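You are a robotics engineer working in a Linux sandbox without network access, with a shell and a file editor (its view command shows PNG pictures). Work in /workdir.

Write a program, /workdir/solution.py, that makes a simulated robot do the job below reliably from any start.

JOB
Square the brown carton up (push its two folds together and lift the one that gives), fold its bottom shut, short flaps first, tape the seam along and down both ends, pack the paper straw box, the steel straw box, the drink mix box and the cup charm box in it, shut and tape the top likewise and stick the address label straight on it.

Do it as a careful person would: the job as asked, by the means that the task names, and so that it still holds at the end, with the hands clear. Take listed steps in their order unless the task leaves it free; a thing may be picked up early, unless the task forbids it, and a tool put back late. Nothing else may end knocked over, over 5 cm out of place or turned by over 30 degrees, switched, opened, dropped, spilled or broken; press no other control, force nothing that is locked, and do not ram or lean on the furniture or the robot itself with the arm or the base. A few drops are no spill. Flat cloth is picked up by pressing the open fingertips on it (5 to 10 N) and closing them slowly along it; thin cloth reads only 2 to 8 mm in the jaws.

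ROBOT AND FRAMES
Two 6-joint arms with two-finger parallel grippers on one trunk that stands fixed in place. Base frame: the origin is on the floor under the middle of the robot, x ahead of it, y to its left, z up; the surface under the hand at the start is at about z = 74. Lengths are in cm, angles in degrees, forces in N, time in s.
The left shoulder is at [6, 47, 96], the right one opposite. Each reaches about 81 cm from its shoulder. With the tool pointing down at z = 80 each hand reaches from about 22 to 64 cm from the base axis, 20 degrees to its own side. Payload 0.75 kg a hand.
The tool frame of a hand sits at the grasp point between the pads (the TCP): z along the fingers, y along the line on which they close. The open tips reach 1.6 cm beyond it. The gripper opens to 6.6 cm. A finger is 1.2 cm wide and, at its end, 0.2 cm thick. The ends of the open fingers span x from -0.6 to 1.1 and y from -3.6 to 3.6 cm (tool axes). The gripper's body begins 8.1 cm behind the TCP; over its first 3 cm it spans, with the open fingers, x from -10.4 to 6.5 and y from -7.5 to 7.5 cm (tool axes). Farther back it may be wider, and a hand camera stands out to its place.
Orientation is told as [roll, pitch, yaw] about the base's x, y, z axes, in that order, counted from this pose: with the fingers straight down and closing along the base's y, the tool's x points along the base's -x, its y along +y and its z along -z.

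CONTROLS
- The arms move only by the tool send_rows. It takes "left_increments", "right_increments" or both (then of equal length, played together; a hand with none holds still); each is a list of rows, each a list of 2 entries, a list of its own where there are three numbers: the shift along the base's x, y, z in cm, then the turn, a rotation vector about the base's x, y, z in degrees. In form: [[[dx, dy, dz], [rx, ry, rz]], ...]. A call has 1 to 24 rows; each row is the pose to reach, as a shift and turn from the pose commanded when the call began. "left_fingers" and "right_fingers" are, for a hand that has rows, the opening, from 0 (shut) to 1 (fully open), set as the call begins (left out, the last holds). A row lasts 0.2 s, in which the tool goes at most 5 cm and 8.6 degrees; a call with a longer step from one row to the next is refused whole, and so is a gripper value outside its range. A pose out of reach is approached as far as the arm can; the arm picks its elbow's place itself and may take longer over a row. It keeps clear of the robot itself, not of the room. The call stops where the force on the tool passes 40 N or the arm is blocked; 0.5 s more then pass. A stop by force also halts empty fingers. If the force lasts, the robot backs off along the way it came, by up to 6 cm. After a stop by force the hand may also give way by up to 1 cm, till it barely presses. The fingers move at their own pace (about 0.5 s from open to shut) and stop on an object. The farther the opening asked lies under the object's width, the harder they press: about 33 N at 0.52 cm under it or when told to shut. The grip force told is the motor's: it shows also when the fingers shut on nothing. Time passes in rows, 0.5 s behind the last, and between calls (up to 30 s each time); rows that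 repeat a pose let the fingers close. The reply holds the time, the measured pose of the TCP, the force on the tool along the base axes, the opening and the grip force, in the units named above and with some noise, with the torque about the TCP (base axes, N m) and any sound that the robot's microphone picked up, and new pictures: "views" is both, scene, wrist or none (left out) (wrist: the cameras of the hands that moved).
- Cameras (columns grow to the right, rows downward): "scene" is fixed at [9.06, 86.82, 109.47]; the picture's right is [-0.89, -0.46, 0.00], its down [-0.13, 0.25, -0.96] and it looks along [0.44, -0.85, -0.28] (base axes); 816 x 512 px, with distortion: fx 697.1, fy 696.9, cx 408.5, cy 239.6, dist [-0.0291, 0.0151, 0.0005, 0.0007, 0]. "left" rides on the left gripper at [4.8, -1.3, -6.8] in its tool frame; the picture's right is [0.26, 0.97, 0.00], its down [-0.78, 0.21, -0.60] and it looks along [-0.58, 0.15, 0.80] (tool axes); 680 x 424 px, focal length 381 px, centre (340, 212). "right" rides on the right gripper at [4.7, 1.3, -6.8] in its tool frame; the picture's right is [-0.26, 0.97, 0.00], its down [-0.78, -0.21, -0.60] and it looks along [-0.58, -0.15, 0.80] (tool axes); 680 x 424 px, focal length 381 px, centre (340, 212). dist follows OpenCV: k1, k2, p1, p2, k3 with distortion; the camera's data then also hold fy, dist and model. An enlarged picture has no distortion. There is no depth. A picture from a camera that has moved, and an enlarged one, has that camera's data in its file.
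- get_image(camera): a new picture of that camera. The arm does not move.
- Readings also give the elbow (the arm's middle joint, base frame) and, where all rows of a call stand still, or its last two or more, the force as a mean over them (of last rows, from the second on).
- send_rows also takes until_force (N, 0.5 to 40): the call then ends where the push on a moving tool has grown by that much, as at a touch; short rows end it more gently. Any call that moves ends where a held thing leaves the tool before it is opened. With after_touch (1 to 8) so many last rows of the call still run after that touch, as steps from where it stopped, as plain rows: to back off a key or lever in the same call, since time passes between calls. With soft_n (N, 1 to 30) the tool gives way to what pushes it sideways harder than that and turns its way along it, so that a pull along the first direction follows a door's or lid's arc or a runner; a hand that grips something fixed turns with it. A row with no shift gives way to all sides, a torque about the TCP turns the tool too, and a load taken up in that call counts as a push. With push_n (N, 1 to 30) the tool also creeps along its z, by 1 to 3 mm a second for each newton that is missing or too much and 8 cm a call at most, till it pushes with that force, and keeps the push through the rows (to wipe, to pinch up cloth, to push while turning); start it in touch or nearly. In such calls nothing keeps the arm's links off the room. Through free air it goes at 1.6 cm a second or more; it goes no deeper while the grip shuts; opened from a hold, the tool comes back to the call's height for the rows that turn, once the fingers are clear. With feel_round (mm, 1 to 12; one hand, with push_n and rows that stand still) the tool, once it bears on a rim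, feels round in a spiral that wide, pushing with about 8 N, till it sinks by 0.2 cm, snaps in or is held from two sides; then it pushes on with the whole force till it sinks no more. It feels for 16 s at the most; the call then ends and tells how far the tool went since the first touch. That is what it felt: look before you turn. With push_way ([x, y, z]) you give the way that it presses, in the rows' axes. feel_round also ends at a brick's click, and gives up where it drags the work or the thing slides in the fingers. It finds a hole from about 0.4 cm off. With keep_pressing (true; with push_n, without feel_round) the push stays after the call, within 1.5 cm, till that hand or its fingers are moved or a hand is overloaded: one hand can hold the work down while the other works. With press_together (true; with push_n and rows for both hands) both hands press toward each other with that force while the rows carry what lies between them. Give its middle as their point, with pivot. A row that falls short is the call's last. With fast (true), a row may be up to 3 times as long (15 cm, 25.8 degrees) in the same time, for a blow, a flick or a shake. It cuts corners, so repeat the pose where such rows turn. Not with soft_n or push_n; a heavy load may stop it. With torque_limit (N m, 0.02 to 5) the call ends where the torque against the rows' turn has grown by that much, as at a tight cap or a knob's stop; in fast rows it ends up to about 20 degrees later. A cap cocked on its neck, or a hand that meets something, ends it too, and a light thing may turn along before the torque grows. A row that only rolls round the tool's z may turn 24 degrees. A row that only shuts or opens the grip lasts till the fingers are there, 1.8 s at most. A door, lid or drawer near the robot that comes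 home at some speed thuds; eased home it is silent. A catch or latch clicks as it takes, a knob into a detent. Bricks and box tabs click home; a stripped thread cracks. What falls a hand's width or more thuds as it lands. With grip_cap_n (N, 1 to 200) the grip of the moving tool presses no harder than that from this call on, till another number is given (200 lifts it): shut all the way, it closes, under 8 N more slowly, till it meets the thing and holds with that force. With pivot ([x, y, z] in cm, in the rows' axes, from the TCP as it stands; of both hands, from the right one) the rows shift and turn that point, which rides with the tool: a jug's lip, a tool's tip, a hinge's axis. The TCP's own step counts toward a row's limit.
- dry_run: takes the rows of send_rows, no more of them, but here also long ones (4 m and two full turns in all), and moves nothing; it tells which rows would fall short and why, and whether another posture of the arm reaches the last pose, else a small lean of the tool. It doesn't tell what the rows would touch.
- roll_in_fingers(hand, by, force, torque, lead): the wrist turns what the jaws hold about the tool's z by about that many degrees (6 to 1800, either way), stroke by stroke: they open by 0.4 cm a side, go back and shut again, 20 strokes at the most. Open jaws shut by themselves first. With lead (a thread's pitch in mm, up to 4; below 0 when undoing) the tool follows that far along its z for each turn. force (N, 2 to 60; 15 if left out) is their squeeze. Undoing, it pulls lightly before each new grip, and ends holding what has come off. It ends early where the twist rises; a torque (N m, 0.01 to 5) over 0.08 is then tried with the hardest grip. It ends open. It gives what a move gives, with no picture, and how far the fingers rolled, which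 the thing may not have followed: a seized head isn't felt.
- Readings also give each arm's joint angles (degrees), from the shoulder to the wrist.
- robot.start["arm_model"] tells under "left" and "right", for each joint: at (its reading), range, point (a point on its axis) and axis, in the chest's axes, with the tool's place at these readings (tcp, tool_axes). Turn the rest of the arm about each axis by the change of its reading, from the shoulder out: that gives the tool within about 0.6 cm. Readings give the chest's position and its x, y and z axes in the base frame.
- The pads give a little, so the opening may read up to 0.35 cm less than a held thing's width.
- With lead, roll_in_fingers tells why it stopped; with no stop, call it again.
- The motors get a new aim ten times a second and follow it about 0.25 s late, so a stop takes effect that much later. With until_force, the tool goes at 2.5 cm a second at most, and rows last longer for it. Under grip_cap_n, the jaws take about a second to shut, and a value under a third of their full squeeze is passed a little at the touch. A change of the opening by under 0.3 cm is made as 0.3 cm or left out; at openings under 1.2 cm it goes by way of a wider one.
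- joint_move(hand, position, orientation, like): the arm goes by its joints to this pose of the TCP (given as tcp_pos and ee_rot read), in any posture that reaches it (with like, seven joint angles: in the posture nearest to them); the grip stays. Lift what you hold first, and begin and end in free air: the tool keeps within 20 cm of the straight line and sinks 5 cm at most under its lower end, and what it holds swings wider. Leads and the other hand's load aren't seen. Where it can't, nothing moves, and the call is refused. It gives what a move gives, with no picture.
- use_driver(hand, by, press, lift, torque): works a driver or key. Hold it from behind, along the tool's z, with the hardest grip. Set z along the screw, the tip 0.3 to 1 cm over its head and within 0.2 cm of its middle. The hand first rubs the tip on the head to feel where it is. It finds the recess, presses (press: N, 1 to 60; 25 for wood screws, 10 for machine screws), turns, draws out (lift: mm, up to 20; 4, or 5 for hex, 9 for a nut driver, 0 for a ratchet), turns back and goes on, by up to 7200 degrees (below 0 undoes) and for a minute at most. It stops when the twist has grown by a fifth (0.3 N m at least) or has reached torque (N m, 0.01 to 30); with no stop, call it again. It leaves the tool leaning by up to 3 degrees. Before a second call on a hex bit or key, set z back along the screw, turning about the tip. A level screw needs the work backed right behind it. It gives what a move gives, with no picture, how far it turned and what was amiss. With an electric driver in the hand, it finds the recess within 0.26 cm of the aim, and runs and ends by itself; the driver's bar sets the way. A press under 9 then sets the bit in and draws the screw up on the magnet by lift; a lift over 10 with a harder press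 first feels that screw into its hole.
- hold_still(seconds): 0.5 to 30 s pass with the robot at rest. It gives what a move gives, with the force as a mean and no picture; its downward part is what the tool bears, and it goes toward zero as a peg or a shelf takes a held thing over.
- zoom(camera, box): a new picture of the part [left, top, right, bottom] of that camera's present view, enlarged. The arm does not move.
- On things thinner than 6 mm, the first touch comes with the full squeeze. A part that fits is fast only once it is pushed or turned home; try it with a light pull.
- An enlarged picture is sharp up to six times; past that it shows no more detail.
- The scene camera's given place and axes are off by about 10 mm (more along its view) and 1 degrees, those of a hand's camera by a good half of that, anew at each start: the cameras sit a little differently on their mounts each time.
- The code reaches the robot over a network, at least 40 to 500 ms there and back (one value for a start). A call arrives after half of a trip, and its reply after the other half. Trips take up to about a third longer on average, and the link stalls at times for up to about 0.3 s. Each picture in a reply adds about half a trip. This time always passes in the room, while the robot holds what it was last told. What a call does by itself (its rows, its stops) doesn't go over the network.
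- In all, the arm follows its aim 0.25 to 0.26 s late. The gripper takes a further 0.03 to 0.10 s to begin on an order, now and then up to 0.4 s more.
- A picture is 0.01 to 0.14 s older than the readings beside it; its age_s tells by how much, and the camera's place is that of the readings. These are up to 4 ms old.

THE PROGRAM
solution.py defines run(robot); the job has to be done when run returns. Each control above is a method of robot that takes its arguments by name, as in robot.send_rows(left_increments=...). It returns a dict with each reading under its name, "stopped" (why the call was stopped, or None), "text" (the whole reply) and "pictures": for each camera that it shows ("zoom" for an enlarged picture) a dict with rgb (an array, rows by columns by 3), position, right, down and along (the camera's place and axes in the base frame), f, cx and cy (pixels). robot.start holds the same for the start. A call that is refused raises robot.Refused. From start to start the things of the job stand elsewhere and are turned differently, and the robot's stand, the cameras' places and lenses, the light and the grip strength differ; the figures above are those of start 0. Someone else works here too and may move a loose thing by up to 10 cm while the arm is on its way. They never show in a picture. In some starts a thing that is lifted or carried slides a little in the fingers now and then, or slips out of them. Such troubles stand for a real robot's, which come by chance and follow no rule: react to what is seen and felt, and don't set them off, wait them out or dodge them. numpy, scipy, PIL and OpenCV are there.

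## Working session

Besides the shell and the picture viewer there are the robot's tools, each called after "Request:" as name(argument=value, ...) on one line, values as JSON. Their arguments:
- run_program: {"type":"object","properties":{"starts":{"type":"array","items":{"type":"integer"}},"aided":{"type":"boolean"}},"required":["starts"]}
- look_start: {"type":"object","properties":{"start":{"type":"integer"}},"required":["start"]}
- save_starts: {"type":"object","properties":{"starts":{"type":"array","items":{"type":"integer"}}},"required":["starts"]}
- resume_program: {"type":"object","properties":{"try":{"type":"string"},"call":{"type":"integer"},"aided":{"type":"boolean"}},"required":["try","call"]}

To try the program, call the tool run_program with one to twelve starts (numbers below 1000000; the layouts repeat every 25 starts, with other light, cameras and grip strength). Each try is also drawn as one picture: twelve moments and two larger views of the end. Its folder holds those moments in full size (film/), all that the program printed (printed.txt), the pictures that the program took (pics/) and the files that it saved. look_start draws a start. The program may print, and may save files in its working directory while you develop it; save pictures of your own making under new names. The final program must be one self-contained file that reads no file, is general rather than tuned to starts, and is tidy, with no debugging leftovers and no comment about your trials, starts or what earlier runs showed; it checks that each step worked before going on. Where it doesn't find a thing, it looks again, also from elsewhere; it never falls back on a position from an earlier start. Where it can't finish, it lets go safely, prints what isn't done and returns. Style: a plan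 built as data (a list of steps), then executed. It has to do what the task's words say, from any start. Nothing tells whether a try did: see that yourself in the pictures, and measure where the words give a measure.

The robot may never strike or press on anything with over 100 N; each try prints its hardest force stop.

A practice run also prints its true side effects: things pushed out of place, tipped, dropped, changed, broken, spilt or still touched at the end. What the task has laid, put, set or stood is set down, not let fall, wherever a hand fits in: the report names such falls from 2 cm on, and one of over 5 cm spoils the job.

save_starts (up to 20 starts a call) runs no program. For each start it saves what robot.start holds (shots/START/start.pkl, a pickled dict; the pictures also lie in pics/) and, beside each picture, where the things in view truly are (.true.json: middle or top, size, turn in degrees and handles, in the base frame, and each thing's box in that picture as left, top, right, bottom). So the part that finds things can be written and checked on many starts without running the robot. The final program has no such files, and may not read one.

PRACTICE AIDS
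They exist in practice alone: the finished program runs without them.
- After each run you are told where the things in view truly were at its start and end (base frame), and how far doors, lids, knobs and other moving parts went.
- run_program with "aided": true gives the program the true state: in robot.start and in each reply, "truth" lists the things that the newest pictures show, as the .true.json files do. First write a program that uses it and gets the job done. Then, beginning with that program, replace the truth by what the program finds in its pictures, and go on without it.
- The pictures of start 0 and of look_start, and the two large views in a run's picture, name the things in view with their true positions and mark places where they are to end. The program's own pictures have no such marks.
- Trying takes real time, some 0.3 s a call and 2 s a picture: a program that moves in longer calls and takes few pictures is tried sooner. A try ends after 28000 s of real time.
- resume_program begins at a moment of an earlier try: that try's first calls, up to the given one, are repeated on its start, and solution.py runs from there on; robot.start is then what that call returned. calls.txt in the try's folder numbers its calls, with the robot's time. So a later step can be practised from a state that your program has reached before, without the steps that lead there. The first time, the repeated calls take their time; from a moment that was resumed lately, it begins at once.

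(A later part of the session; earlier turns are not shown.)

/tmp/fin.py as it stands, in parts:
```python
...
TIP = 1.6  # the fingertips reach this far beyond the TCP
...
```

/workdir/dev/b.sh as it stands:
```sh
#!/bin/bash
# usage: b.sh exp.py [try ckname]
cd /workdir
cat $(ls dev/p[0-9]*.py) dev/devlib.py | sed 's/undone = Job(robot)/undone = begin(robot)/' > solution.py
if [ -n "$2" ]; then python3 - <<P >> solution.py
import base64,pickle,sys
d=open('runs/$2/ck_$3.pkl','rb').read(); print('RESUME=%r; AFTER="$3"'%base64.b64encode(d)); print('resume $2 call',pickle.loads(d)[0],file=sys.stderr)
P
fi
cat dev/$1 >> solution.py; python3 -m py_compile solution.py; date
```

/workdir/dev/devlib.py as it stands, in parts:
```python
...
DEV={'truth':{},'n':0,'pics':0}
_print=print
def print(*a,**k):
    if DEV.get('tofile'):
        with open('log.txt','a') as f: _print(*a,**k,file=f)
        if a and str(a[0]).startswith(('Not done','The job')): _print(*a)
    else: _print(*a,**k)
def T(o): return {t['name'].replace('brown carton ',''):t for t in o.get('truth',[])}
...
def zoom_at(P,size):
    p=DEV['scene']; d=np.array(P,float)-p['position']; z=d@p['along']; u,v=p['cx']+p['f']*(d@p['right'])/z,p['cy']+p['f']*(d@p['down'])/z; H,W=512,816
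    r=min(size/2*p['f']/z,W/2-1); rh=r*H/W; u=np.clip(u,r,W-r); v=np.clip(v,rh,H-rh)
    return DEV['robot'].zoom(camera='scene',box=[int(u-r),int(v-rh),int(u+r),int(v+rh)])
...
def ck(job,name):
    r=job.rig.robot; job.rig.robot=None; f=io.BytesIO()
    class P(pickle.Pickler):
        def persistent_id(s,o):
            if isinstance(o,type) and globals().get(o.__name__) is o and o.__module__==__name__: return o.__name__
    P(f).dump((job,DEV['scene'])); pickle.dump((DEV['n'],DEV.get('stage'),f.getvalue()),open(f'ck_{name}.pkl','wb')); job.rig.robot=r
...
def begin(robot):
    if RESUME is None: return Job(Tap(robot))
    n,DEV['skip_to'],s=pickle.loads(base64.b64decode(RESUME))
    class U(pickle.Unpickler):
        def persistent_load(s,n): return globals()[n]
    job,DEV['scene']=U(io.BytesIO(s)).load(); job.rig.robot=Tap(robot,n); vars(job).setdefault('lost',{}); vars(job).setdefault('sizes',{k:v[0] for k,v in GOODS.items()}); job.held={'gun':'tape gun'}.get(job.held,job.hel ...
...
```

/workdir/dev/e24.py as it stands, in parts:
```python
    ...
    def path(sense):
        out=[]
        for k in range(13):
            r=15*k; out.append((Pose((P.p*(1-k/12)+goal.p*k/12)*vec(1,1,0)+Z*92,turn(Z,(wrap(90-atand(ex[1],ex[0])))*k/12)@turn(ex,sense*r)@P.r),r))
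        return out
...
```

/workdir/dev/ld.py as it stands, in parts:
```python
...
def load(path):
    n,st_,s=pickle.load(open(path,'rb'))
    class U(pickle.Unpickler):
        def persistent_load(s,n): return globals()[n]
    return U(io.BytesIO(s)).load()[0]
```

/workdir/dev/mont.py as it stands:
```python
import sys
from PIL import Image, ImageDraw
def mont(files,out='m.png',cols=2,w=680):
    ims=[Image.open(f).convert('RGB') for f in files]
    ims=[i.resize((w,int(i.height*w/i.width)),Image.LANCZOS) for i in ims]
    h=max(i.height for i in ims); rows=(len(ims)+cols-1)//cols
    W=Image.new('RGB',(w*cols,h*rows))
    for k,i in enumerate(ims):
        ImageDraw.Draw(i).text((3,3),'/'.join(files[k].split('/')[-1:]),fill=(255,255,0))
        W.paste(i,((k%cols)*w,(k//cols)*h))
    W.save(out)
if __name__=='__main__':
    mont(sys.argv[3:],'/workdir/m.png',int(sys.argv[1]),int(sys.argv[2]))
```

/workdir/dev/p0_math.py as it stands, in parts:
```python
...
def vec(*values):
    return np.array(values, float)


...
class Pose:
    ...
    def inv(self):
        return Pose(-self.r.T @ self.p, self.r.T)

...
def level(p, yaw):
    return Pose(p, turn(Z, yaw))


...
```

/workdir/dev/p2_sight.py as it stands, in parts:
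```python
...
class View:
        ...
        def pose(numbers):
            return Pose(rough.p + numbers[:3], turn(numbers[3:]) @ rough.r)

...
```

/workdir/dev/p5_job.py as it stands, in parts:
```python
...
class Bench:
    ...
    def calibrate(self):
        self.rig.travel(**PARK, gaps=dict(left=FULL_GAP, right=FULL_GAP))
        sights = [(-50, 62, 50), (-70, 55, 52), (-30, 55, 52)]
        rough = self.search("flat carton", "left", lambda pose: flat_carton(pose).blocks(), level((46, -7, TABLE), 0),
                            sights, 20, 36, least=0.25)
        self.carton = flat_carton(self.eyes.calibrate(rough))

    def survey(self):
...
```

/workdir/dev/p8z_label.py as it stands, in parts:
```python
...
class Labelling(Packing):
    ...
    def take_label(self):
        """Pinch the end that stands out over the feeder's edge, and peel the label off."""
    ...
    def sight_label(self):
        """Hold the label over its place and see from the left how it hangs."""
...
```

View /workdir/runs/117_start2005/film.png

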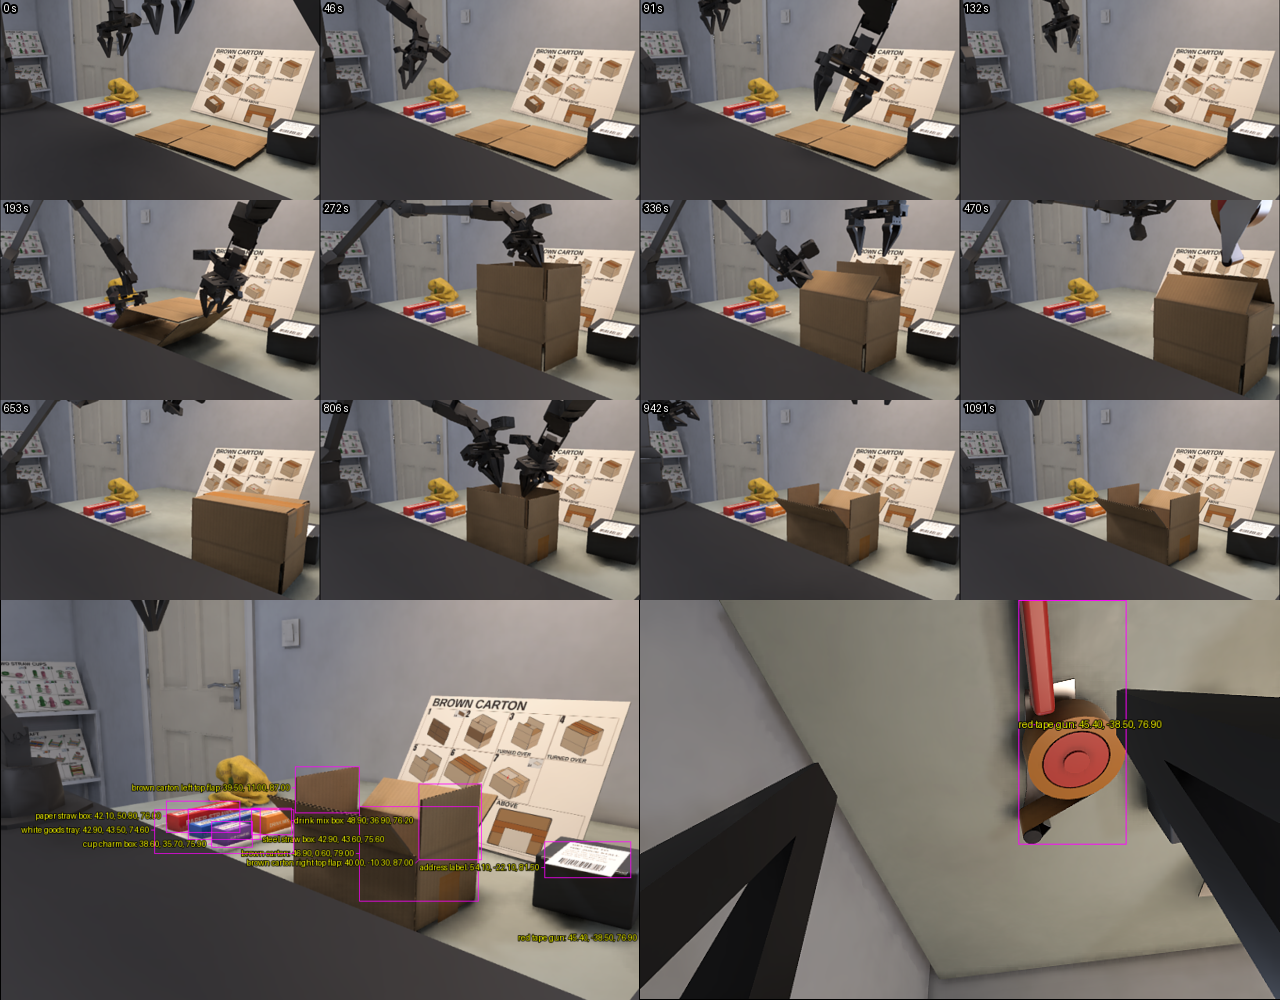

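```bash
cd /workdir; ls runs/117_start2005/pics | grep png | sed -n '60,100p' | tr '\n' ' '; echo; for s in 2009 2013 2019; do ls runs/117_start$s/pics | grep png | tail -14 | tr '\n' ' '; echo; done; grep -h -A7 "take_box" runs/111_start305/trace.txt | head -30 | cut -c1-150; grep -n "" runs/111_start305/calls.txt | sed -n '395,420p' | awk '{printf "%s:%s:%s ", $1,$2,substr($4,1,4)}'
```

```text
292_left.png 294_left.png 295_left.png 298_left.png 300_left.png 303_left.png 340_left.png 343_right.png 345_left.png 347_right.png 349_left.png 351_right.png 353_right.png 355_right.png 358_right.png 361_right.png 380_right.png 383_left.png 384_right.png 396_left.png 399_right.png 402_left.png 403_right.png 420_left.png 423_right.png 425_left.png 426_right.png 438_left.png 440_right.png 442_left.png 443_right.png 455_left.png 457_right.png 459_right.png 462_left.png 473_left.png 475_right.png 477_left.png 479_left.png 481_left.png 483_left.png 
770_left.png 772_right.png 775_right.png 779_right.png 799_left.png 804_right.png 807_right.png 811_right.png 830_left.png 832_left.png 833_left.png 871_left.png 873_right.png 875_left.png 
852_left.png 854_right.png 857_right.png 861_right.png 881_left.png 885_right.png 888_right.png 893_right.png 912_left.png 914_left.png 915_left.png 954_left.png 956_right.png 958_left.png 
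786_left.png 788_right.png 791_right.png 795_right.png 814_left.png 818_right.png 821_right.png 825_right.png 844_left.png 846_left.png 847_left.png 887_left.png 889_right.png 892_left.png 
394 send take_box:1689 works:1923 | [42.  50.5 80.9] F[-7  0  2] g5.89 | [ 25.1 -19.7 110.8] F[2 1 0] g6.58
395 send settle:410 take_box:1690 | [42.3 50.1 80.9] F[-1  1  3] g5.89 | [ 25.1 -19.7 110.8] F[2 2 0] g6.58
396 send settle:410 take_box:1690 | [42.  50.1 80.8] F[1 0 3] g5.89 | [ 25.1 -19.7 110.8] F[1 0 1] g6.58
397 send take_box:1691 works:1923 | [41.8 49.9 77.1] F[2 0 3] g5.89 | [ 25.1 -19.7 110.8] F[1 1 0] g6.58
398 send take_box:1692 works:1923 | [41.7 49.8 77. ] F[0 0 3] g3.91 | [ 25.1 -19.7 110.8] F[1 1 0] g6.58
399 send stow_box:1707 works:1923 | [38.5  7.4 95.4] F[-9 11 -4] g3.91 | [ 25.1 -19.7 110.9] F[1 0 0] g6.58
400 send stow_box:1707 works:1923 | [38.   1.4 95.5] F[-2  4 -1] g3.91 | [ 25.1 -19.7 110.9] F[1 1 0] g6.58
402 send stow_box:1710 works:1923 | [36.7  0.7 80.8] F[0 1 2] g3.91 | [ 25.  -19.7 110.9] F[2 0 0] g6.58
403 send settle:410 stow_box:1711 | [36.7  1.1 80.8] F[-1  0  0] g3.91 | [ 25.  -19.7 110.9] F[2 1 0] g6.58
404 send settle:410 stow_box:1711 | [36.9  0.9 80.9] F[-3  4 -1] g3.91 | [ 25.  -19.7 110.9] F[1 1 1] g6.58
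405 send stow_box:1712 works:1923 | [36.3  0.8 77.4] F[ 1 -1  3] g3.91 | [ 25.  -19.7 110.9] F[1 0 0] g6.58
406 send stow_box:1715 works:1923 | [36.3  0.9 77.2] F[ 3 -4  2] g4.61 | [ 25.  -19.7 110.9] F[1 1 0] g6.58
--
415 send take_box:1689 works:1923 | [42.9 43.  80.1] F[-8  1  2] g5.89 | [ 25.  -19.7 110.9] F[ 0  0 -1] g6.58
416 send take_box:1691 works:1923 | [42.7 42.9 76.6] F[2 0 4] g5.89 | [ 25.  -19.7 110.9] F[1 0 1] g6.58
417 send take_box:1692 works:1923 | [42.6 42.9 76.5] F[ 3 -1  3] g3.92 | [ 25.  -19.7 110.9] F[ 0  0 -1] g6.58
418 send stow_box:1707 works:1923 | [37.8  1.8 94.6] F[-10  14  -5] g3.92 | [ 25.  -19.7 110.9] F[0 0 1] g6.58
419 send stow_box:1707 works:1923 | [38.   1.7 94.7] F[-4  7 -2] g3.92 | [ 25.  -19.7 110.9] F[ 1  0 -1] g6.58
421 send stow_box:1710 works:1923 | [40.6  0.5 81. ] F[ 2 -2  2] g3.92 | [ 25.  -19.7 110.9] F[-1  0  0] g6.58
422 send settle:410 stow_box:1711 | [40.6  0.5 80.8] F[-4  5  2] g3.92 | [ 25.  -19.7 110.9] F[1 1 0] g6.58
423 send stow_box:1712 works:1923 | [41.4  0.2 77.1] F[-5  6  3] g3.92 | [ 25.  -19.7 110.9] F[0 0 0] g6.58
424 send stow_box:1715 works:1923 | [41.5  0.2 77.1] F[-3  6  4] g4.62 | [ 25.  -19.7 110.9] F[0 0 0] g6.58
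425 send stow_box:1716 works:1923 | [38.   1.7 94.8] F[-1  0 -6] g4.62 | [ 25.  -19.7 110.9] F[0 0 0] g6.58
--
433 send take_box:1689 works:1923 | [48.9 36.  81.6] F[-9  2  2] g6.59 | [ 25.  -19.7 111. ] F[ 1  0 -1] g6.58
434 send settle:410 take_box:1690 | [49.2 36.2 81.4] F[0 0 4] g6.59 | [ 25.  -19.7 111. ] F[0 1 0] g6.58
435 send settle:410 take_box:1690 | [48.9 36.3 81.3] F[ 1 -2  3] g6.59 | [ 25.  -19.7 111. ] F[0 0 0] g6.58
436 send take_box:1691 works:1923 | [48.7 36.4 77.6] F[2 0 4] g6.59 | [ 25.  -19.7 111. ] F[0 0 1] g6.58
437 send take_box:1692 works:1923 | [48.6 36.5 77.4] F[0 0 2] g4.38 | [ 25.  -19.7 111. ] F[1 0 0] g6.58
438 send stow_box:1707 works:1923 | [38.2  2.  95.6] F[0 0 0] g4.38 | [ 25.  -19.7 111. ] F[ 0 -1  0] g6.58
395:395:782.8:send 396:396:783.8:send 397:397:785.2:send 398:398:788.9:send 399:399:794.5:send 400:400:796.4:send 401:401:796.5:get_ 402:402:799.6:send 403:403:801.3:send 404:404:802.3:send 405:405:804.0:send 406:406:806.0:send 407:407:808.7:send 408:408:812.5:send 409:409:812.6:get_ 410:410:814.1:send 411:411:814.1:get_ 412:412:819.2:send 413:413:823.0:send 414:414:823.1:get_ 415:415:824.8:send 416:416:826.2:send 417:417:829.8:send 418:418:834.8:send 419:419:835.9:send 420:420:836.0:get_ 
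```

```bash
cd /workdir; P=runs/117_start2005/pics; python3 dev/mont.py 3 560 $P/438_left.png $P/442_left.png $P/455_left.png $P/462_left.png $P/473_left.png $P/483_left.png; for f in 442_left 455_left; do cat $P/$f.json | tr -d '\n ' | cut -c1-400; echo; done; cat dev/p4_eyes.py | sed -n 1,101p
```

```text
{"position":[39.06,18.45,109.1],"right":[0.9743,0.2214,0.0413],"down":[0.1279,-0.6945,0.708],"along":[0.1855,-0.6845,-0.705],"f":380.6,"cx":340.0,"cy":212.0,"age_s":0.096}

{"position":[23.78,23.93,122.97],"right":[0.8999,0.3071,0.3097],"down":[0.0115,-0.7265,0.6871],"along":[0.4359,-0.6148,-0.6573],"f":380.6,"cx":340.0,"cy":212.0,"age_s":0.126}



# ---------------------------------------------------------------- looking

PARK = {"left": Pose((30, 46, 108), TOOL_DOWN), "right": Pose((30, -46, 108), TOOL_DOWN)}
SIDE = {"left": 1, "right": -1}


def heading_of(direction):
    return atand(direction[1], direction[0])


class Eyes:
    """Takes pictures with the hands' cameras and calibrates the arms by them."""

    def __init__(self, rig):
        self.rig, self.white = rig, {}

    def shoot(self, hand):
        arm, picture = self.rig.arms[hand], self.rig.robot.get_image(camera=hand)["pictures"][hand]
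        joints = inverse(hand, camera_pose(picture) @ arm.mount.inv(), arm.read_joints)
        pose = forward(hand, joints + arm.error) @ arm.mount @ arm.mount_error
        view = View(picture["rgb"], Camera(pose, picture["f"], vec(picture["cx"], picture["cy"]) - 0.5), self.white.get(hand))
        view.hand, view.joints = hand, joints
        self.white[hand] = view.white
        return view

    def viewpoints(self, hand, target, heading, dip, distance, rolls=range(0, 360, 20)):
        """Tool poses, with their joint angles, from which the camera sees the target between the open fingers."""
        along = vec(cosd(heading) * cosd(dip), sind(heading) * cosd(dip), -sind(dip))
        for roll in rolls:
            axes = aim(along, vec(-sind(heading), cosd(heading), 0)) @ turn(Z, roll) @ turn(X, -6)
            pose = Pose(target - distance * along, axes) @ self.rig.arms[hand].mount.inv()
            if self.rig.in_reach(hand, pose):
                for joints in postures(hand, pose):
                    if joint_margin(joints) > 12 and abs(joints[4]) > 25:
                        yield pose, joints

    def look(self, hand, target, heading, dip, distance, **limits):
        """A picture from the given side and steepness, or from the nearest to them that the arm can reach."""
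        arm = self.rig.arms[hand]
        easy = heading_of(target - SHOULDER[hand])
        sights = [(heading + share * wrap(easy - heading), dip + share * (50 - dip), distance) for share in np.linspace(0, 1, 6)]
        sights += [(towards, steep, distance * share) for share in (1, 0.8, 1.25) for steep in (62, 78, 38) for towards in (heading, easy)]
        for sight in sights:
            choice = [(np.abs(joints - arm.joints).max() + 200 * (joints[4] < 0), pose) for pose, joints
                      in self.viewpoints(hand, target, *sight, **limits) if (pose @ HAND_OUTLINE)[:, 2].min() > TABLE + 9]
            if choice:
                self.rig.travel(**{hand: min(choice, key=lambda entry: entry[0])[1]}, gaps={hand: FULL_GAP})
                return self.shoot(hand)
        raise Trouble(f"the {hand} hand cannot get to look there")

    def spread_viewpoints(self, hand, target, count):
        """Viewpoints whose wrist angles differ as much as possible."""
        pool = [(pose, joints) for heading in range(-150, 180, 30) for dip, distance in ((42, 44), (58, 38), (78, 41))
                for pose, joints in self.viewpoints(hand, target, heading, dip, distance)
                if joints[4] > 0 and np.abs(joints[3:]).max() < 125 and pose.p[0] < 58 and pose.p[2] > TABLE + 21
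                and (pose @ HAND_OUTLINE)[:, 2].min() > TABLE + 17]
        angles = np.array([joints * vec(1.5, 1.5, 1.5, 1, 1.5, 0.7) for _, joints in pool])
        picked = [np.argmax(angles[:, 5])]
        while len(picked) < count:
            picked.append(np.argmax(np.linalg.norm(angles[:, None] - angles[picked], axis=2).min(axis=1)))
        return [pool[k][0] for k in sorted(picked, key=lambda k: angles[k, 5])]

    def calibrate(self, pose):
        """Find each arm's joint and camera errors from many views of the flat carton that lies near a pose."""
        views = []
        for hand in HANDS:
            for viewpoint in self.spread_viewpoints(hand, pose.p, 7):
                self.rig.travel(**{hand: viewpoint})
                views.append(self.shoot(hand))
            self.rig.travel(**{hand: PARK[hand]})

        def cameras(numbers):
            errors = dict(zip(HANDS, numbers[:24].reshape(2, 12)))
            for view in views:
                error = errors[view.hand]
                eye = forward(view.hand, view.joints + error[6:]) @ self.rig.arms[view.hand].mount
                yield Camera(eye @ Pose(error[:3], turn(error[3:6])), view.camera.focus, view.camera.centre)

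        def build(numbers):
            blocks = flat_carton(slid(pose, numbers[24:])).blocks()
            return [(camera, blocks) for camera in cameras(numbers)]

        marks = vec((8, 12, 1), (-8, 12, 1), (8, -12, 1), (-8, -12, 1))
        seen = [view.camera.project(slide([view], flat_carton(pose).blocks(), pose, 6, 8) @ marks) for view in views]
        spread = vec(*[0.4, 0.4, 0.8, 0.35, 0.35, 0.35, 1, 1, 1, 2.5, 2.5, 2.5] * 2, 4, 4, 6)

        def misses(numbers):
            points = slid(pose, numbers[24:]) @ marks
            pixels = [camera.project(points) - wanted for camera, wanted in zip(cameras(numbers), seen)]
            return np.concatenate([np.ravel(pixels) / 8, numbers / spread])

        rough = optimize.least_squares(misses, np.zeros(27), loss="soft_l1", x_scale=spread, max_nfev=12).x
        numbers, _, support = fit_edges(views, build, np.zeros(27), spread, rough, (20, 14, 10, 7, 5, 3, 3))
        dbg('cal', numbers=numbers, support=support, views=views, built=build(numbers))  # DEV
        if support < 0.75:
            raise Trouble("the pictures of the flat carton do not agree")
        for hand, error in zip(HANDS, numbers[:24].reshape(2, 12)):
            self.rig.arms[hand].calibrate(error)
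        return slid(pose, numbers[24:])
```

View /workdir/m.png

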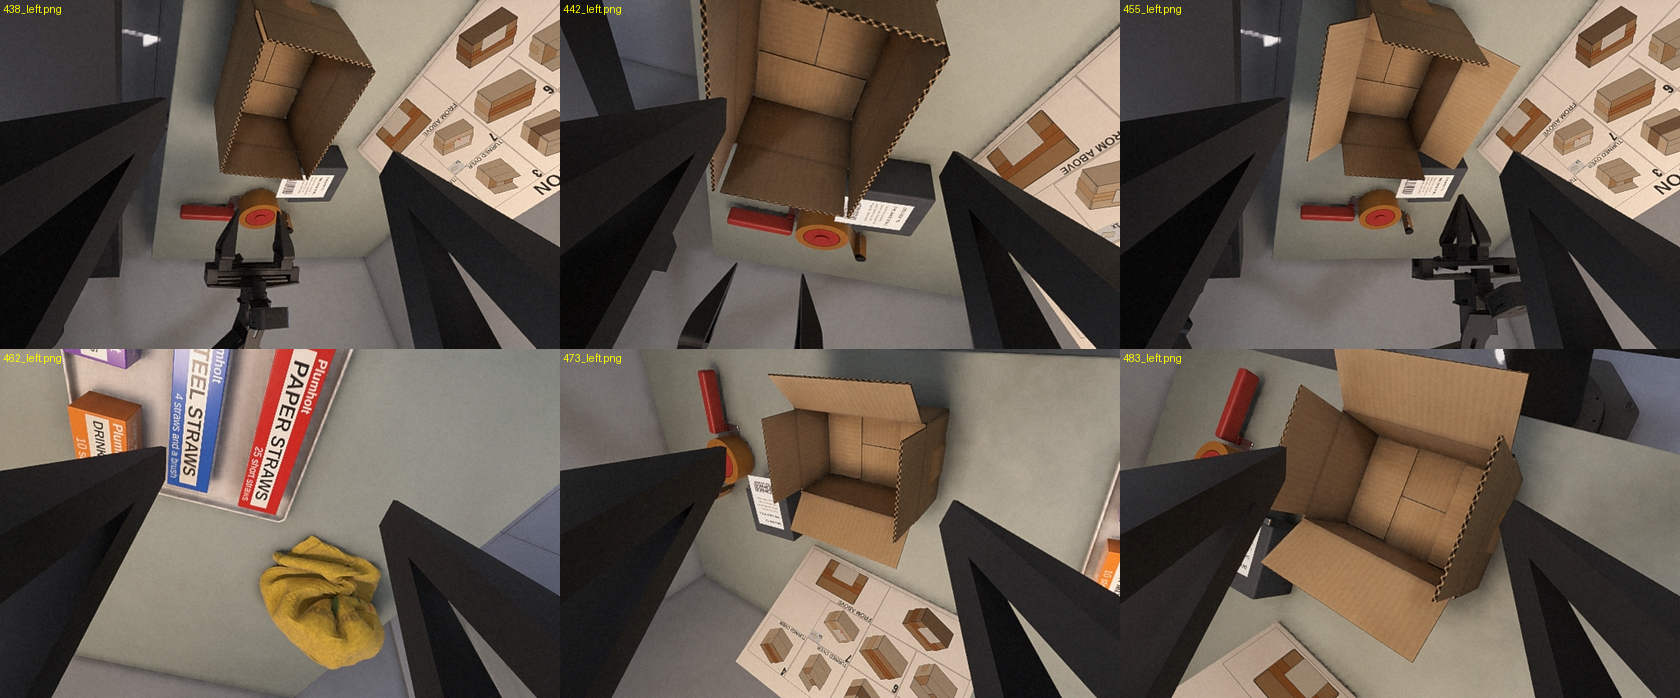

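```bash
cd /workdir; P=runs/117_start2005/pics; ls $P | grep png | sed -n '17,32p' | tr '\n' ' '; for f in 462_left 487_left 490_left 492_left 494_left 527_left; do cat $P/$f.json | tr -d '\n ' | cut -c1-200; echo; done; cat dev/p2_sight.py; cat dev/ld.py
```

```text
054_right.png 058_right.png 064_right.png 066_right.png 070_left.png 072_left.png 074_left.png 076_left.png 079_left.png 083_left.png 084_right.png 096_left.png 098_right.png 103_left.png 104_right.png 121_left.png {"position":[30.18,47.3,102.53],"right":[-0.2903,0.9521,0.0967],"down":[0.7211,0.1512,0.6762],"along":[0.6291,0.266,-0.7303],"f":380.6,"cx":340.0,"cy":212.0,"age_s":0.117}

{"position":[28.49,49.49,124.63],"right":[-0.3345,0.9424,0.0128],"down":[0.8296,0.288,0.4782],"along":[0.4469,0.1705,-0.8782],"f":380.6,"cx":340.0,"cy":212.0,"age_s":0.113}

{"position":[27.18,66.94,118.26],"right":[-0.944,-0.3208,-0.0764],"down":[-0.2849,0.91,-0.3012],"along":[0.166,-0.2626,-0.9505],"f":380.6,"cx":340.0,"cy":212.0,"age_s":0.126}

{"position":[26.95,30.01,118.12],"right":[-0.8812,0.4181,-0.2204],"down":[0.1011,0.6223,0.7763],"along":[0.4616,0.6618,-0.5907],"f":380.6,"cx":340.0,"cy":212.0,"age_s":0.119}

{"position":[30.19,47.26,103.14],"right":[-0.3005,0.9488,0.097],"down":[0.7187,0.1584,0.677],"along":[0.627,0.273,-0.7296],"f":380.6,"cx":340.0,"cy":212.0,"age_s":0.115}

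{"position":[30.04,47.25,103.32],"right":[-0.299,0.9493,0.0972],"down":[0.7218,0.1583,0.6737],"along":[0.6242,0.2716,-0.7326],"f":380.6,"cx":340.0,"cy":212.0,"age_s":0.112}



# ---------------------------------------------------------------- fitting block models to pictures

# Hue (degrees in the plane of log colour ratios), its tolerance, and the least strength of each colour.
COLOURS = {"card": (52, 19, 0.19), "orange": (50, 20, 0.36), "red": (3, 18, 0.35), "blue": (-120, 24, 0.28),
           "purple": (-58, 22, 0.12), "tape": (56, 20, 0.62)}
OVER_PRINT = cv2.getStructuringElement(cv2.MORPH_ELLIPSE, (31, 31))  # bridges the printing on a box
CORNERS = np.array([[a, b, c] for a in (-1, 1) for b in (-1, 1) for c in (-1, 1)], float)
EDGES = [(i, j) for i in range(8) for j in range(i) if np.abs(CORNERS[i] - CORNERS[j]).sum() == 2]


class Block:
    """A box-shaped part of a model, given by two opposite corners in a frame. Colour None only hides things."""

    def __init__(self, frame, low, high, colour):
        low, high = vec(*low), vec(*high)
        self.pose, self.half, self.colour = frame @ Pose((low + high) / 2), np.abs(high - low) / 2, colour


def cast(blocks, origin, rays):
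    """For each ray: the index of the block that it meets first (or -1), how far along, and the normal there."""
    first, depth, normal = np.full(len(rays), -1), np.full(len(rays), np.inf), np.zeros((len(rays), 3))
    for index, block in enumerate(blocks):
        start, way = (origin - block.pose.p) @ block.pose.r, rays @ block.pose.r + 1e-12
        entries, exits = np.sort([(-block.half - start) / way, (block.half - start) / way], axis=0)
        near = entries.max(axis=1)
        met = (near < exits.min(axis=1)) & (near > 0) & (near < depth)
        first[met], depth[met], normal[met] = index, near[met], block.pose.r.T[entries.argmax(axis=1)[met]]
    return first, depth, normal


def ramp(value, low, high):
    return np.clip((value - low) / (high - low), 0, 1).astype(np.float32)


def likeness(chroma, colour):
    hue, tolerance, least = COLOURS[colour]
    return (ramp(np.abs(chroma), 0.6 * least, 1.4 * least)
            * ramp(np.abs(wrap(np.angle(chroma, deg=True) - hue)), 1.3 * tolerance, 0.8 * tolerance))


def sample(image, pixels, outside=0.0):
    flat = pixels.reshape(-1, pixels.shape[-2], 2).astype(np.float32)
    return cv2.remap(image, flat, None, cv2.INTER_LINEAR, borderValue=outside).reshape(pixels.shape[:-1])


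class Camera:
    """A pinhole camera."""

    def __init__(self, pose, focus, centre):
        self.pose, self.focus, self.centre = pose, focus, centre

    def project(self, points):
        local = (points - self.pose.p) @ self.pose.r
        return self.centre + self.focus * local[..., :2] / np.maximum(local[..., 2:], 0.5)

    def rays(self, pixels):
        return np.column_stack([(pixels - self.centre) / self.focus, np.ones(len(pixels))]) @ self.pose.r.T


class View:
    """A picture of a hand's camera."""

    def __init__(self, rgb, camera, white=None):
        self.rgb, self.camera = rgb, camera
        log = np.log(cv2.GaussianBlur(self.rgb.astype(np.float32), (0, 0), 1.0) + 8)
        self.light, self.glow = log.mean(axis=2), log[..., 0] - np.percentile(log[..., 0], 85)
        chroma = log[..., 0] - log[..., 1] + 1j * (log[..., 1] - log[..., 2])
        if white is None:
            grey = chroma[(np.abs(chroma) < 0.25) & (self.light > np.percentile(self.light, 40))]
            white = np.median(grey.real) + 1j * np.median(grey.imag) if grey.size else 0
        self.white, self.chroma = white, chroma - white
        shade = np.percentile(self.light, 85) - self.light
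        paled = ramp(shade, 0.4, 0.9)  # card in the shade shows less colour and more grain
        card = likeness(self.chroma + paled * (1.7 * ndimage.gaussian_filter(self.chroma, 1.3) - self.chroma), "card")
        dark = (shade > 0.75) & (np.abs(self.chroma) < 0.33) & (card < 0.5)
        self.clear = 1 - cv2.morphologyEx(dark.astype(np.float32), cv2.MORPH_OPEN, np.ones((7, 7)))
        self.shares = {"card": card}

    def share(self, colour):
        """How much each pixel looks like a colour, from 0 to 1."""
        if colour == "white" and colour not in self.shares:
            paper = cv2.morphologyEx(self.light, cv2.MORPH_CLOSE, np.ones((9, 9)))
            table = np.median(self.light[self.clear > 0])
            self.shares[colour] = ramp(paper, table + 0.05, table + 0.22) * ramp(np.abs(self.chroma), 0.3, 0.2)
        if colour not in self.shares:
            glow = 0.5 * self.glow * (colour == "orange")  # it has the card's hue, but is brighter
            share = likeness(self.chroma * np.maximum(1 + glow / np.maximum(np.abs(self.chroma), 0.15), 0), colour)
            solid = cv2.morphologyEx(share * self.clear, cv2.MORPH_OPEN, np.ones((3, 3)))
            self.shares[colour] = np.maximum(share, cv2.morphologyEx(solid, cv2.MORPH_CLOSE, OVER_PRINT))
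        return self.shares[colour]

    def usable(self, colour):
        """Dark patches are taken for the robot and left out, except round the label, which lies on a dark feeder."""
        return np.ones_like(self.clear) if colour == "white" else self.clear

    def evidence(self, colour, blur):
        """From -1 (another colour) to 1 (this colour); 0 where the robot is in the way."""
        return cv2.blur((2 * self.share(colour) - 1) * self.usable(colour), (blur, blur))

    def slide_score(self, blocks, about, moves):
        """How well the coloured blocks match the picture after each (dx, dy, turn about `about`)."""
        outline = self.camera.project(np.vstack([b.pose @ (CORNERS * b.half) for b in blocks if b.colour]))
        low, high = np.maximum(outline.min(axis=0), -200) - 20, np.minimum(outline.max(axis=0), 900) + 20
        if np.any(high <= low):
            return np.zeros(len(moves))
        cell = max(3.0, np.sqrt(np.prod(high - low) / 900))
        grid = np.stack(np.meshgrid(*(np.arange(a, b, cell) for a, b in zip(low, high))), axis=-1)
        rays = self.camera.rays(grid.reshape(-1, 2))
        first, depth, _ = cast(blocks, self.camera.pose.p, rays)
        colours = np.array([b.colour or "" for b in blocks] + [""])[first].reshape(grid.shape[:2])
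        score, total = np.zeros(len(moves)), 1e-6
        spin = np.exp(1j * np.radians(moves[:, 2:]))
        for colour in set(colours.ravel()) - {""}:
            away, nearest = ndimage.distance_transform_edt(colours != colour, return_indices=True)
            used = (away <= 2).ravel() & ((first < 0) | (colours != "").ravel())
            reach = depth.reshape(away.shape)[tuple(nearest)].ravel()
            points = self.camera.pose.p + rays[used] * reach[used, None]
            flat = ((points[:, 0] - about[0]) + 1j * (points[:, 1] - about[1])) * spin
            moved = np.stack(np.broadcast_arrays(flat.real + about[0] + moves[:, :1], flat.imag + about[1] + moves[:, 1:2],
                                                 points[:, 2]), axis=-1)
            evidence = self.evidence(colour, int(cell))
            inside = away.ravel()[used] == 0
            weights = np.where(inside, 1.0, -min(1.0, 0.6 * inside.sum() / max(1, (~inside).sum())))
            score += sample(evidence, self.camera.project(moved)) @ weights
            total += used.sum()
        return score / total

    def edge_matches(self, blocks, camera, reach):
        """Points on the model's visible edges, and the places across the edge where the picture shows them."""
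        owner, local, along = [], [], []
        usable = self.usable(blocks[0].colour)
        for index, block in enumerate(blocks):
            for i, j in EDGES if block.colour else ():
                a, b = CORNERS[i] * block.half, CORNERS[j] * block.half
                count = int(np.linalg.norm(b - a) / 0.8)
                owner += [index] * count
                local += [(a + (b - a) * (k + 0.5) / count) / block.half for k in range(count)]
                along += [block.pose.r @ unit(b - a)] * count
        owner, local, along = np.array(owner), np.array(local), np.array(along)
        points = block_points(blocks, owner, local)
        pixels = camera.project(points)
        tangent = camera.project(points + 0.2 * along) - pixels
        length = np.linalg.norm(tangent, axis=1)
        across = tangent[:, ::-1] * vec(1, -1) / (length[:, None] + 1e-9)
        distance = (points - camera.pose.p) @ camera.pose.r[:, 2]
        sides = [cast(blocks, camera.pose.p, camera.rays(pixels + side * across)) for side in (-1.2, 1.2)]
        (one, near_one, face_one), (two, near_two, face_two) = sides
        names = np.array([b.colour or "hidden" for b in blocks] + [""])
        bent = ((np.abs((face_one * face_two).sum(axis=1)) < 0.8) | (names[one] != names[two])
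                | (np.maximum(near_one, near_two) > distance + 2))
        seen = ((np.minimum(near_one, near_two) > distance - 0.6) & ((one == owner) | (two == owner)) & bent
                & (length > 0.3) & (distance > 4) & (names[one] != "hidden") & (names[two] != "hidden")
                & (sample(usable, pixels[None])[0] > 0.5))
        if not seen.any():
            return owner[:0], local[:0], pixels[:0], across[:0], np.zeros(0), 0
        owner, local, pixels, across, one, two = (a[seen] for a in (owner, local, pixels, across, one, two))
        offsets = np.arange(-reach - 3, reach + 4)
        lines = pixels[:, None] + offsets[:, None] * across[:, None]

        def step(profile):
            return (profile[:, 4:-2] + profile[:, 5:-1] - profile[:, 1:-5] - profile[:, 2:-4]) / 2

        shade = np.tanh(np.abs(step(sample(self.light, lines))) / 0.3)
        sign = (names[two] == names[owner]).astype(float) - (names[one] == names[owner])
        response = shade * np.where(sign == 0, 0.6, 0.25)[:, None]
        for colour in set(names[owner]):
            mine = names[owner] == colour
            change = step(sample(self.share(colour), lines[mine]))
            response[mine] += np.where(sign[mine, None] == 0, -np.abs(change), sign[mine, None] * change)
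        response *= ndimage.minimum_filter1d(sample(usable, lines), 7)[:, 3:-3]
        best = (response * np.exp(-0.5 * (offsets[3:-3] / reach) ** 2)).argmax(axis=1).clip(1, 2 * reach - 1)
        before, peak, after = (response[np.arange(len(best)), best + k] for k in (-1, 0, 1))
        found = best - reach + np.clip((after - before) / (2 * np.maximum(2 * peak - before - after, 1e-3)), -1, 1)
        return owner, local, pixels + found[:, None] * across, across, ramp(peak, 0.08, 0.7), np.abs(sign)


def block_points(blocks, owner, local):
    places, axes = np.array([b.pose.p for b in blocks]), np.array([b.pose.r * b.half for b in blocks])
    return places[owner] + np.einsum("nij,nj->ni", axes[owner], local)


def fit_edges(views, build, guess, spread, start=None, reaches=(14, 10, 7, 5, 4, 3)):
    """Fit numbers to pictures. build(numbers) gives each view's camera pose and blocks.

    Returns the numbers, their uncertainty, and the share of the visible outline that the pictures bear out.
    """
    numbers = guess if start is None else start
    for reach in reaches:
        matches = [view.edge_matches(blocks, camera, reach) for view, (camera, blocks) in zip(views, build(numbers))]

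        def misses(values):
            return np.concatenate([((camera.project(block_points(blocks, m[0], m[1])) - m[2]) * m[3]).sum(axis=1)
                                   for (camera, blocks), m in zip(build(values), matches)])

        miss, trust = misses(numbers), np.concatenate([m[4] for m in matches])
        slopes = np.column_stack([(misses(numbers + nudge) - miss) / 0.01 for nudge in np.diag(0.01 * spread)])
        change = np.zeros(len(guess))
        for scale in reach * vec(0.6, 0.4, 0.3, 0.3):
            weight = trust / (1 + ((miss + slopes @ change) / scale) ** 2) ** 2 / 6
            stiffness = slopes.T @ (slopes * weight[:, None]) + np.eye(len(guess))
            change = -np.linalg.solve(stiffness, slopes.T @ (weight * miss) + (numbers - guess) / spread)
        numbers = numbers + change * spread
    outline = np.concatenate([m[5] * np.ones(len(m[4])) for m in matches])
    support = (outline * trust * (np.abs(miss + slopes @ change) < 2)).sum() / (outline.sum() + 4)
    return numbers, spread * np.sqrt(np.diag(np.linalg.inv(stiffness))), support


def match(views, blocks):
    return sum(view.slide_score(blocks, blocks[0].pose.p, np.zeros((1, 3)))[0] for view in views)


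def slides(views, blocks, pose, reach, swing):
    """For each turn within a swing of a pose on the table: how well and where, within a reach, the blocks match best."""
    pitch = max(0.6, reach / 10)
    shifts = pitch * np.arange(-round(reach / pitch), round(reach / pitch) + 1)
    turns = np.linspace(-swing, swing, 2 * int(np.ceil(swing / 6)) + 1)
    moves = np.stack(np.meshgrid(shifts, shifts, turns), axis=-1).reshape(-1, 3)
    score = sum(view.slide_score(blocks, pose.p, moves) for view in views) - 1e-4 * np.abs(moves).sum(axis=1)
    best = score.reshape(-1, len(turns)).argmax(axis=0) * len(turns) + np.arange(len(turns))
    return [(score[k], slid(pose, moves[k])) for k in best]


def slide(views, blocks, pose, reach, swing):
    return max(slides(views, blocks, pose, reach, swing), key=lambda entry: entry[0])[1]


def slid(pose, move):
    return pose.turned(turn(Z, move[2]), pose.p) + vec(move[0], move[1], 0)


def place(views, blocks_at, pose, reach=3.0, swing=8.0, shape=(), leeway=()):
    """Find a thing on the table. blocks_at(pose, *shape) is its model; its shape numbers are fitted too."""
    if reach > 6:
        roughs = sorted(slides(views, blocks_at(pose, *shape), pose, reach, swing), key=lambda entry: entry[0])[-8:]
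        pose = max((slide(views, blocks_at(rough, *shape), rough, 2, 6) for _, rough in roughs),
                   key=lambda at: match(views, blocks_at(at, *shape)))
    elif reach:
        pose = slide(views, blocks_at(pose, *shape), pose, reach, swing)

    def build(numbers):
        blocks = blocks_at(slid(pose, numbers), *numbers[3:])
        return [(view.camera, blocks) for view in views]

    numbers, _, support = fit_edges(views, build, vec(0, 0, 0, *shape), vec(1.5, 1.5, 6, *leeway), reaches=(10, 7, 5, 3, 3))
    return slid(pose, numbers), numbers[3:], support


def locate(views, blocks_at, near):
    """Find a thing in any position near a point: its first block as a bar in space, then its turn about that bar."""
    def evidence(points):
        return sum(sample(image, view.camera.project(points)) for view, image in zip(views, images))

    def refined(rough):
        def pose(numbers):
            return Pose(rough.p + numbers[:3], turn(numbers[3:]) @ rough.r)

        numbers, _, support = fit_edges(views, lambda numbers: [(view.camera, blocks_at(pose(numbers))) for view in views],
                                        np.zeros(6), vec(2, 2, 2, 10, 10, 10), reaches=(20, 14, 10, 7, 5, 3, 3))
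        return pose(numbers), support

    bar = blocks_at(Pose())[0]
    images = [view.evidence(bar.colour, 9) for view in views]
    grid = np.mgrid[-26:26:0.8, -26:26:0.8, 1:22:0.8].reshape(3, 65, -1).transpose(1, 2, 0) + vec(*near[:2], TABLE)
    middles = grid.reshape(-1, 3)[np.argsort(-evidence(grid).ravel())[:400]]
    axes = np.array([turn(Z, yaw) @ turn(Y, dip) for dip in (0, 15, -15, 30, -30, 50, -50) for yaw in range(0, 180, 10)])
    steps = axes[:, None, :, 0] * np.linspace(-1, 1, 9)[:, None] * bar.half[0]
    score = evidence(middles[:, None] + steps.reshape(-1, 3)).reshape(len(middles), -1, 9).mean(axis=2)
    middle, way = np.unravel_index(np.argmax(score - 0.5 * np.abs(axes[:, 2, 0])), score.shape)
    roughs = [Pose(middles[middle], axes[way] @ turn(Z, end) @ turn(X, roll)) @ bar.pose.inv() for end in (0, 180) for roll in range(0, 360, 45)]
    roughs = [slide(views, blocks_at(rough), rough, 4.2, 100 / bar.half[0]) for rough in roughs]
    roughs.sort(key=lambda rough: match(views, blocks_at(rough)))
    return max(map(refined, roughs[-5:]), key=lambda fit: fit[1] * match(views, blocks_at(fit[0])))
import glob,pickle,io,sys,numpy as np
src=''.join(open(f).read() for f in sorted(glob.glob('/workdir/dev/p[0-9]*.py')))+open('/workdir/dev/devlib.py').read()
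exec(src)
def load(path):
    n,st_,s=pickle.load(open(path,'rb'))
    class U(pickle.Unpickler):
        def persistent_load(s,n): return globals()[n]
    return U(io.BytesIO(s)).load()[0]
```

```bash
cd /workdir; cat > dev/pl.py <<'E'
import sys,json,glob,os
d=sys.argv[1]; lo,hi=int(sys.argv[2]),int(sys.argv[3]); cam=sys.argv[4] if len(sys.argv)>4 else ''
for f in sorted(glob.glob(f'/workdir/runs/{d}/pics/*{cam}.json')):
    b=os.path.basename(f); 
    if 'true' in b: continue
    n=int(b.split('_')[0])
    if lo<=n<=hi: j=json.load(open(f)); print(b[:-5],[round(x,1) for x in j['position']],[round(x,2) for x in j['along']])
E
echo 2005; python3 dev/pl.py 117_start2005 280 500 left; echo 305; python3 dev/pl.py 111_start305 280 470 left
```

```text
2005
292_left [22.1, 6.0, 122.4] [0.52, -0.42, -0.75]
294_left [21.8, 6.1, 122.4] [0.52, -0.42, -0.74]
295_left [21.8, 6.1, 122.4] [0.52, -0.42, -0.74]
298_left [25.3, 8.1, 116.3] [0.44, -0.78, -0.44]
300_left [38.0, 12.3, 113.7] [0.07, -0.89, -0.45]
303_left [48.4, 7.3, 114.0] [-0.29, -0.69, -0.67]
340_left [21.3, 5.1, 128.9] [0.62, -0.41, -0.67]
345_left [22.1, 5.1, 127.8] [0.6, -0.39, -0.7]
349_left [38.3, 8.1, 118.1] [0.23, -0.63, -0.75]
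383_left [36.8, 5.3, 106.9] [0.17, -0.98, -0.14]
396_left [23.2, 21.1, 129.8] [0.45, -0.61, -0.65]
402_left [37.9, 17.4, 109.2] [-0.24, -0.54, -0.81]
420_left [21.0, 23.9, 123.0] [0.44, -0.62, -0.65]
425_left [38.0, 23.6, 100.2] [0.0, -0.99, -0.16]
438_left [23.5, 23.8, 122.9] [0.44, -0.62, -0.65]
442_left [39.1, 18.4, 109.1] [0.19, -0.68, -0.7]
455_left [23.8, 23.9, 123.0] [0.44, -0.61, -0.66]
462_left [30.2, 47.3, 102.5] [0.63, 0.27, -0.73]
473_left [22.7, 23.5, 121.3] [0.56, -0.39, -0.73]
477_left [35.9, 3.4, 112.3] [0.25, 0.04, -0.97]
479_left [42.2, 8.6, 112.2] [0.01, -0.07, -1.0]
481_left [29.8, 9.6, 112.3] [0.42, -0.17, -0.89]
483_left [39.1, 16.0, 112.1] [0.11, -0.32, -0.94]
487_left [28.5, 49.5, 124.6] [0.45, 0.17, -0.88]
490_left [27.2, 66.9, 118.3] [0.17, -0.26, -0.95]
492_left [26.9, 30.0, 118.1] [0.46, 0.66, -0.59]
494_left [30.2, 47.3, 103.1] [0.63, 0.27, -0.73]
305
294_left [22.2, 5.7, 122.4] [0.52, -0.42, -0.74]
296_left [21.9, 5.9, 122.4] [0.52, -0.42, -0.75]
297_left [21.9, 5.9, 122.4] [0.52, -0.42, -0.75]
301_left [25.1, 7.7, 116.3] [0.44, -0.78, -0.44]
303_left [37.7, 11.9, 113.7] [0.07, -0.89, -0.45]
306_left [48.3, 7.0, 113.6] [-0.3, -0.69, -0.66]
357_left [21.8, 6.1, 122.4] [0.52, -0.42, -0.74]
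361_left [38.7, 9.2, 111.8] [0.12, -0.65, -0.75]
367_left [35.9, 6.1, 101.4] [0.15, -0.96, -0.24]
379_left [22.5, 22.5, 124.2] [0.44, -0.53, -0.72]
384_left [37.8, 19.7, 102.7] [-0.23, -0.62, -0.75]
400_left [20.5, 24.4, 117.6] [0.43, -0.54, -0.72]
406_left [36.0, 23.8, 94.6] [-0.01, -0.97, -0.26]
419_left [23.0, 24.3, 117.7] [0.42, -0.54, -0.72]
423_left [38.8, 19.0, 103.7] [0.14, -0.61, -0.78]
436_left [22.8, 24.4, 117.5] [0.42, -0.54, -0.73]
442_left [30.1, 48.8, 97.4] [0.55, 0.24, -0.8]
459_left [35.5, 4.9, 109.1] [0.04, -0.18, -0.98]
464_left [31.0, 41.5, 96.7] [0.57, 0.24, -0.78]
```

```bash
cd /workdir
for r in 117_start2013 117_start2019 112_start1014; do echo $r; python3 dev/pl.py $r 250 999 left | awk '$4+0>116 && $2!~/^\[[345]/ {printf "%s:%s ", substr($1,1,3),$4}'; echo; done
cat > dev/q3.py <<'E'
DEV['quiet']=0; DEV['tofile']=0
def fsee(j,tag):
    o=zoom_at(L0.p+vec(0,0,-1),34); t=T(o); a=j.rig.right
    cv2.imwrite(f"f{DEV['n']:04d}_{tag}.jpg",o['pictures']['zoom']['rgb'][:,:,::-1])
    _print(' ',tag,f"tip={(L0.inv()@(a.pose@(TIP*Z))).round(1)} g={a.gap} q={a.joints.round()}",*[f"| {k[:8]} {v['centre']}" for k,v in t.items() if 'label' in k or 'feeder' in k], j.rig.heard[-20:]); j.rig.heard=''
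def run(robot):
    global L0
    j=begin(robot); DEV['tofile']=1
    j.calibrate(); j.survey(); L0=j.label; ck(j,'lab'); DEV['tofile']=0
    j.slide_carton=lambda *a,**k: None
    j.label_place=lambda: level((34,-12,84),90)
    g=j.rig.grip
    def grip(*a,**k):
        g(*a,**k)
        if k['right']==0: fsee(j,'grip')
    j.rig.grip=grip
    try:
        j.take_label(); fsee(j,'off')
        j.sight_label()
    except Trouble as e: print(e)
    j.rig.grip=g
    if j.held: return
E
dev/b.sh q3.py
```

```text
117_start2013
256:124.3] 276:123.5] 294:123.7] 295:123.7] 298:121.0] 331:123.7] 333:123.5] 334:123.5] 338:116.8] 385:122.4] 391:122.4] 477:116.4] 496:116.3] 500:120.4] 517:116.3] 569:118.3] 681:117.6] 700:117.5] 716:118.1] 731:117.4] 732:117.4] 767:117.4] 769:117.5] 770:117.5] 829:117.5] 852:117.6] 881:116.6] 912:120.5] 954:117.4] 
117_start2019
262:123.7] 263:123.7] 266:121.1] 298:123.6] 300:123.7] 301:123.7] 304:116.7] 362:123.6] 385:123.9] 408:116.8] 427:116.7] 444:116.8] 541:116.9] 577:117.4] 595:117.2] 612:117.2] 625:116.9] 630:116.9] 664:116.8] 665:116.8] 700:116.6] 702:116.5] 703:116.5] 763:116.9] 786:116.7] 814:116.2] 844:120.8] 887:116.8] 
112_start1014
252:123.5] 253:123.5] 256:120.4] 292:123.6] 294:123.6] 295:123.6] 299:116.8] 356:123.7] 379:124.0] 401:117.1] 420:117.1] 437:117.5] 532:117.1] 543:117.0] 579:117.0] 597:117.3] 615:117.0] 628:117.0] 629:117.0] 664:117.3] 666:117.0] 667:117.0] 800:116.2] 821:120.0] 
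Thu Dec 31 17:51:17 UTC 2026
```

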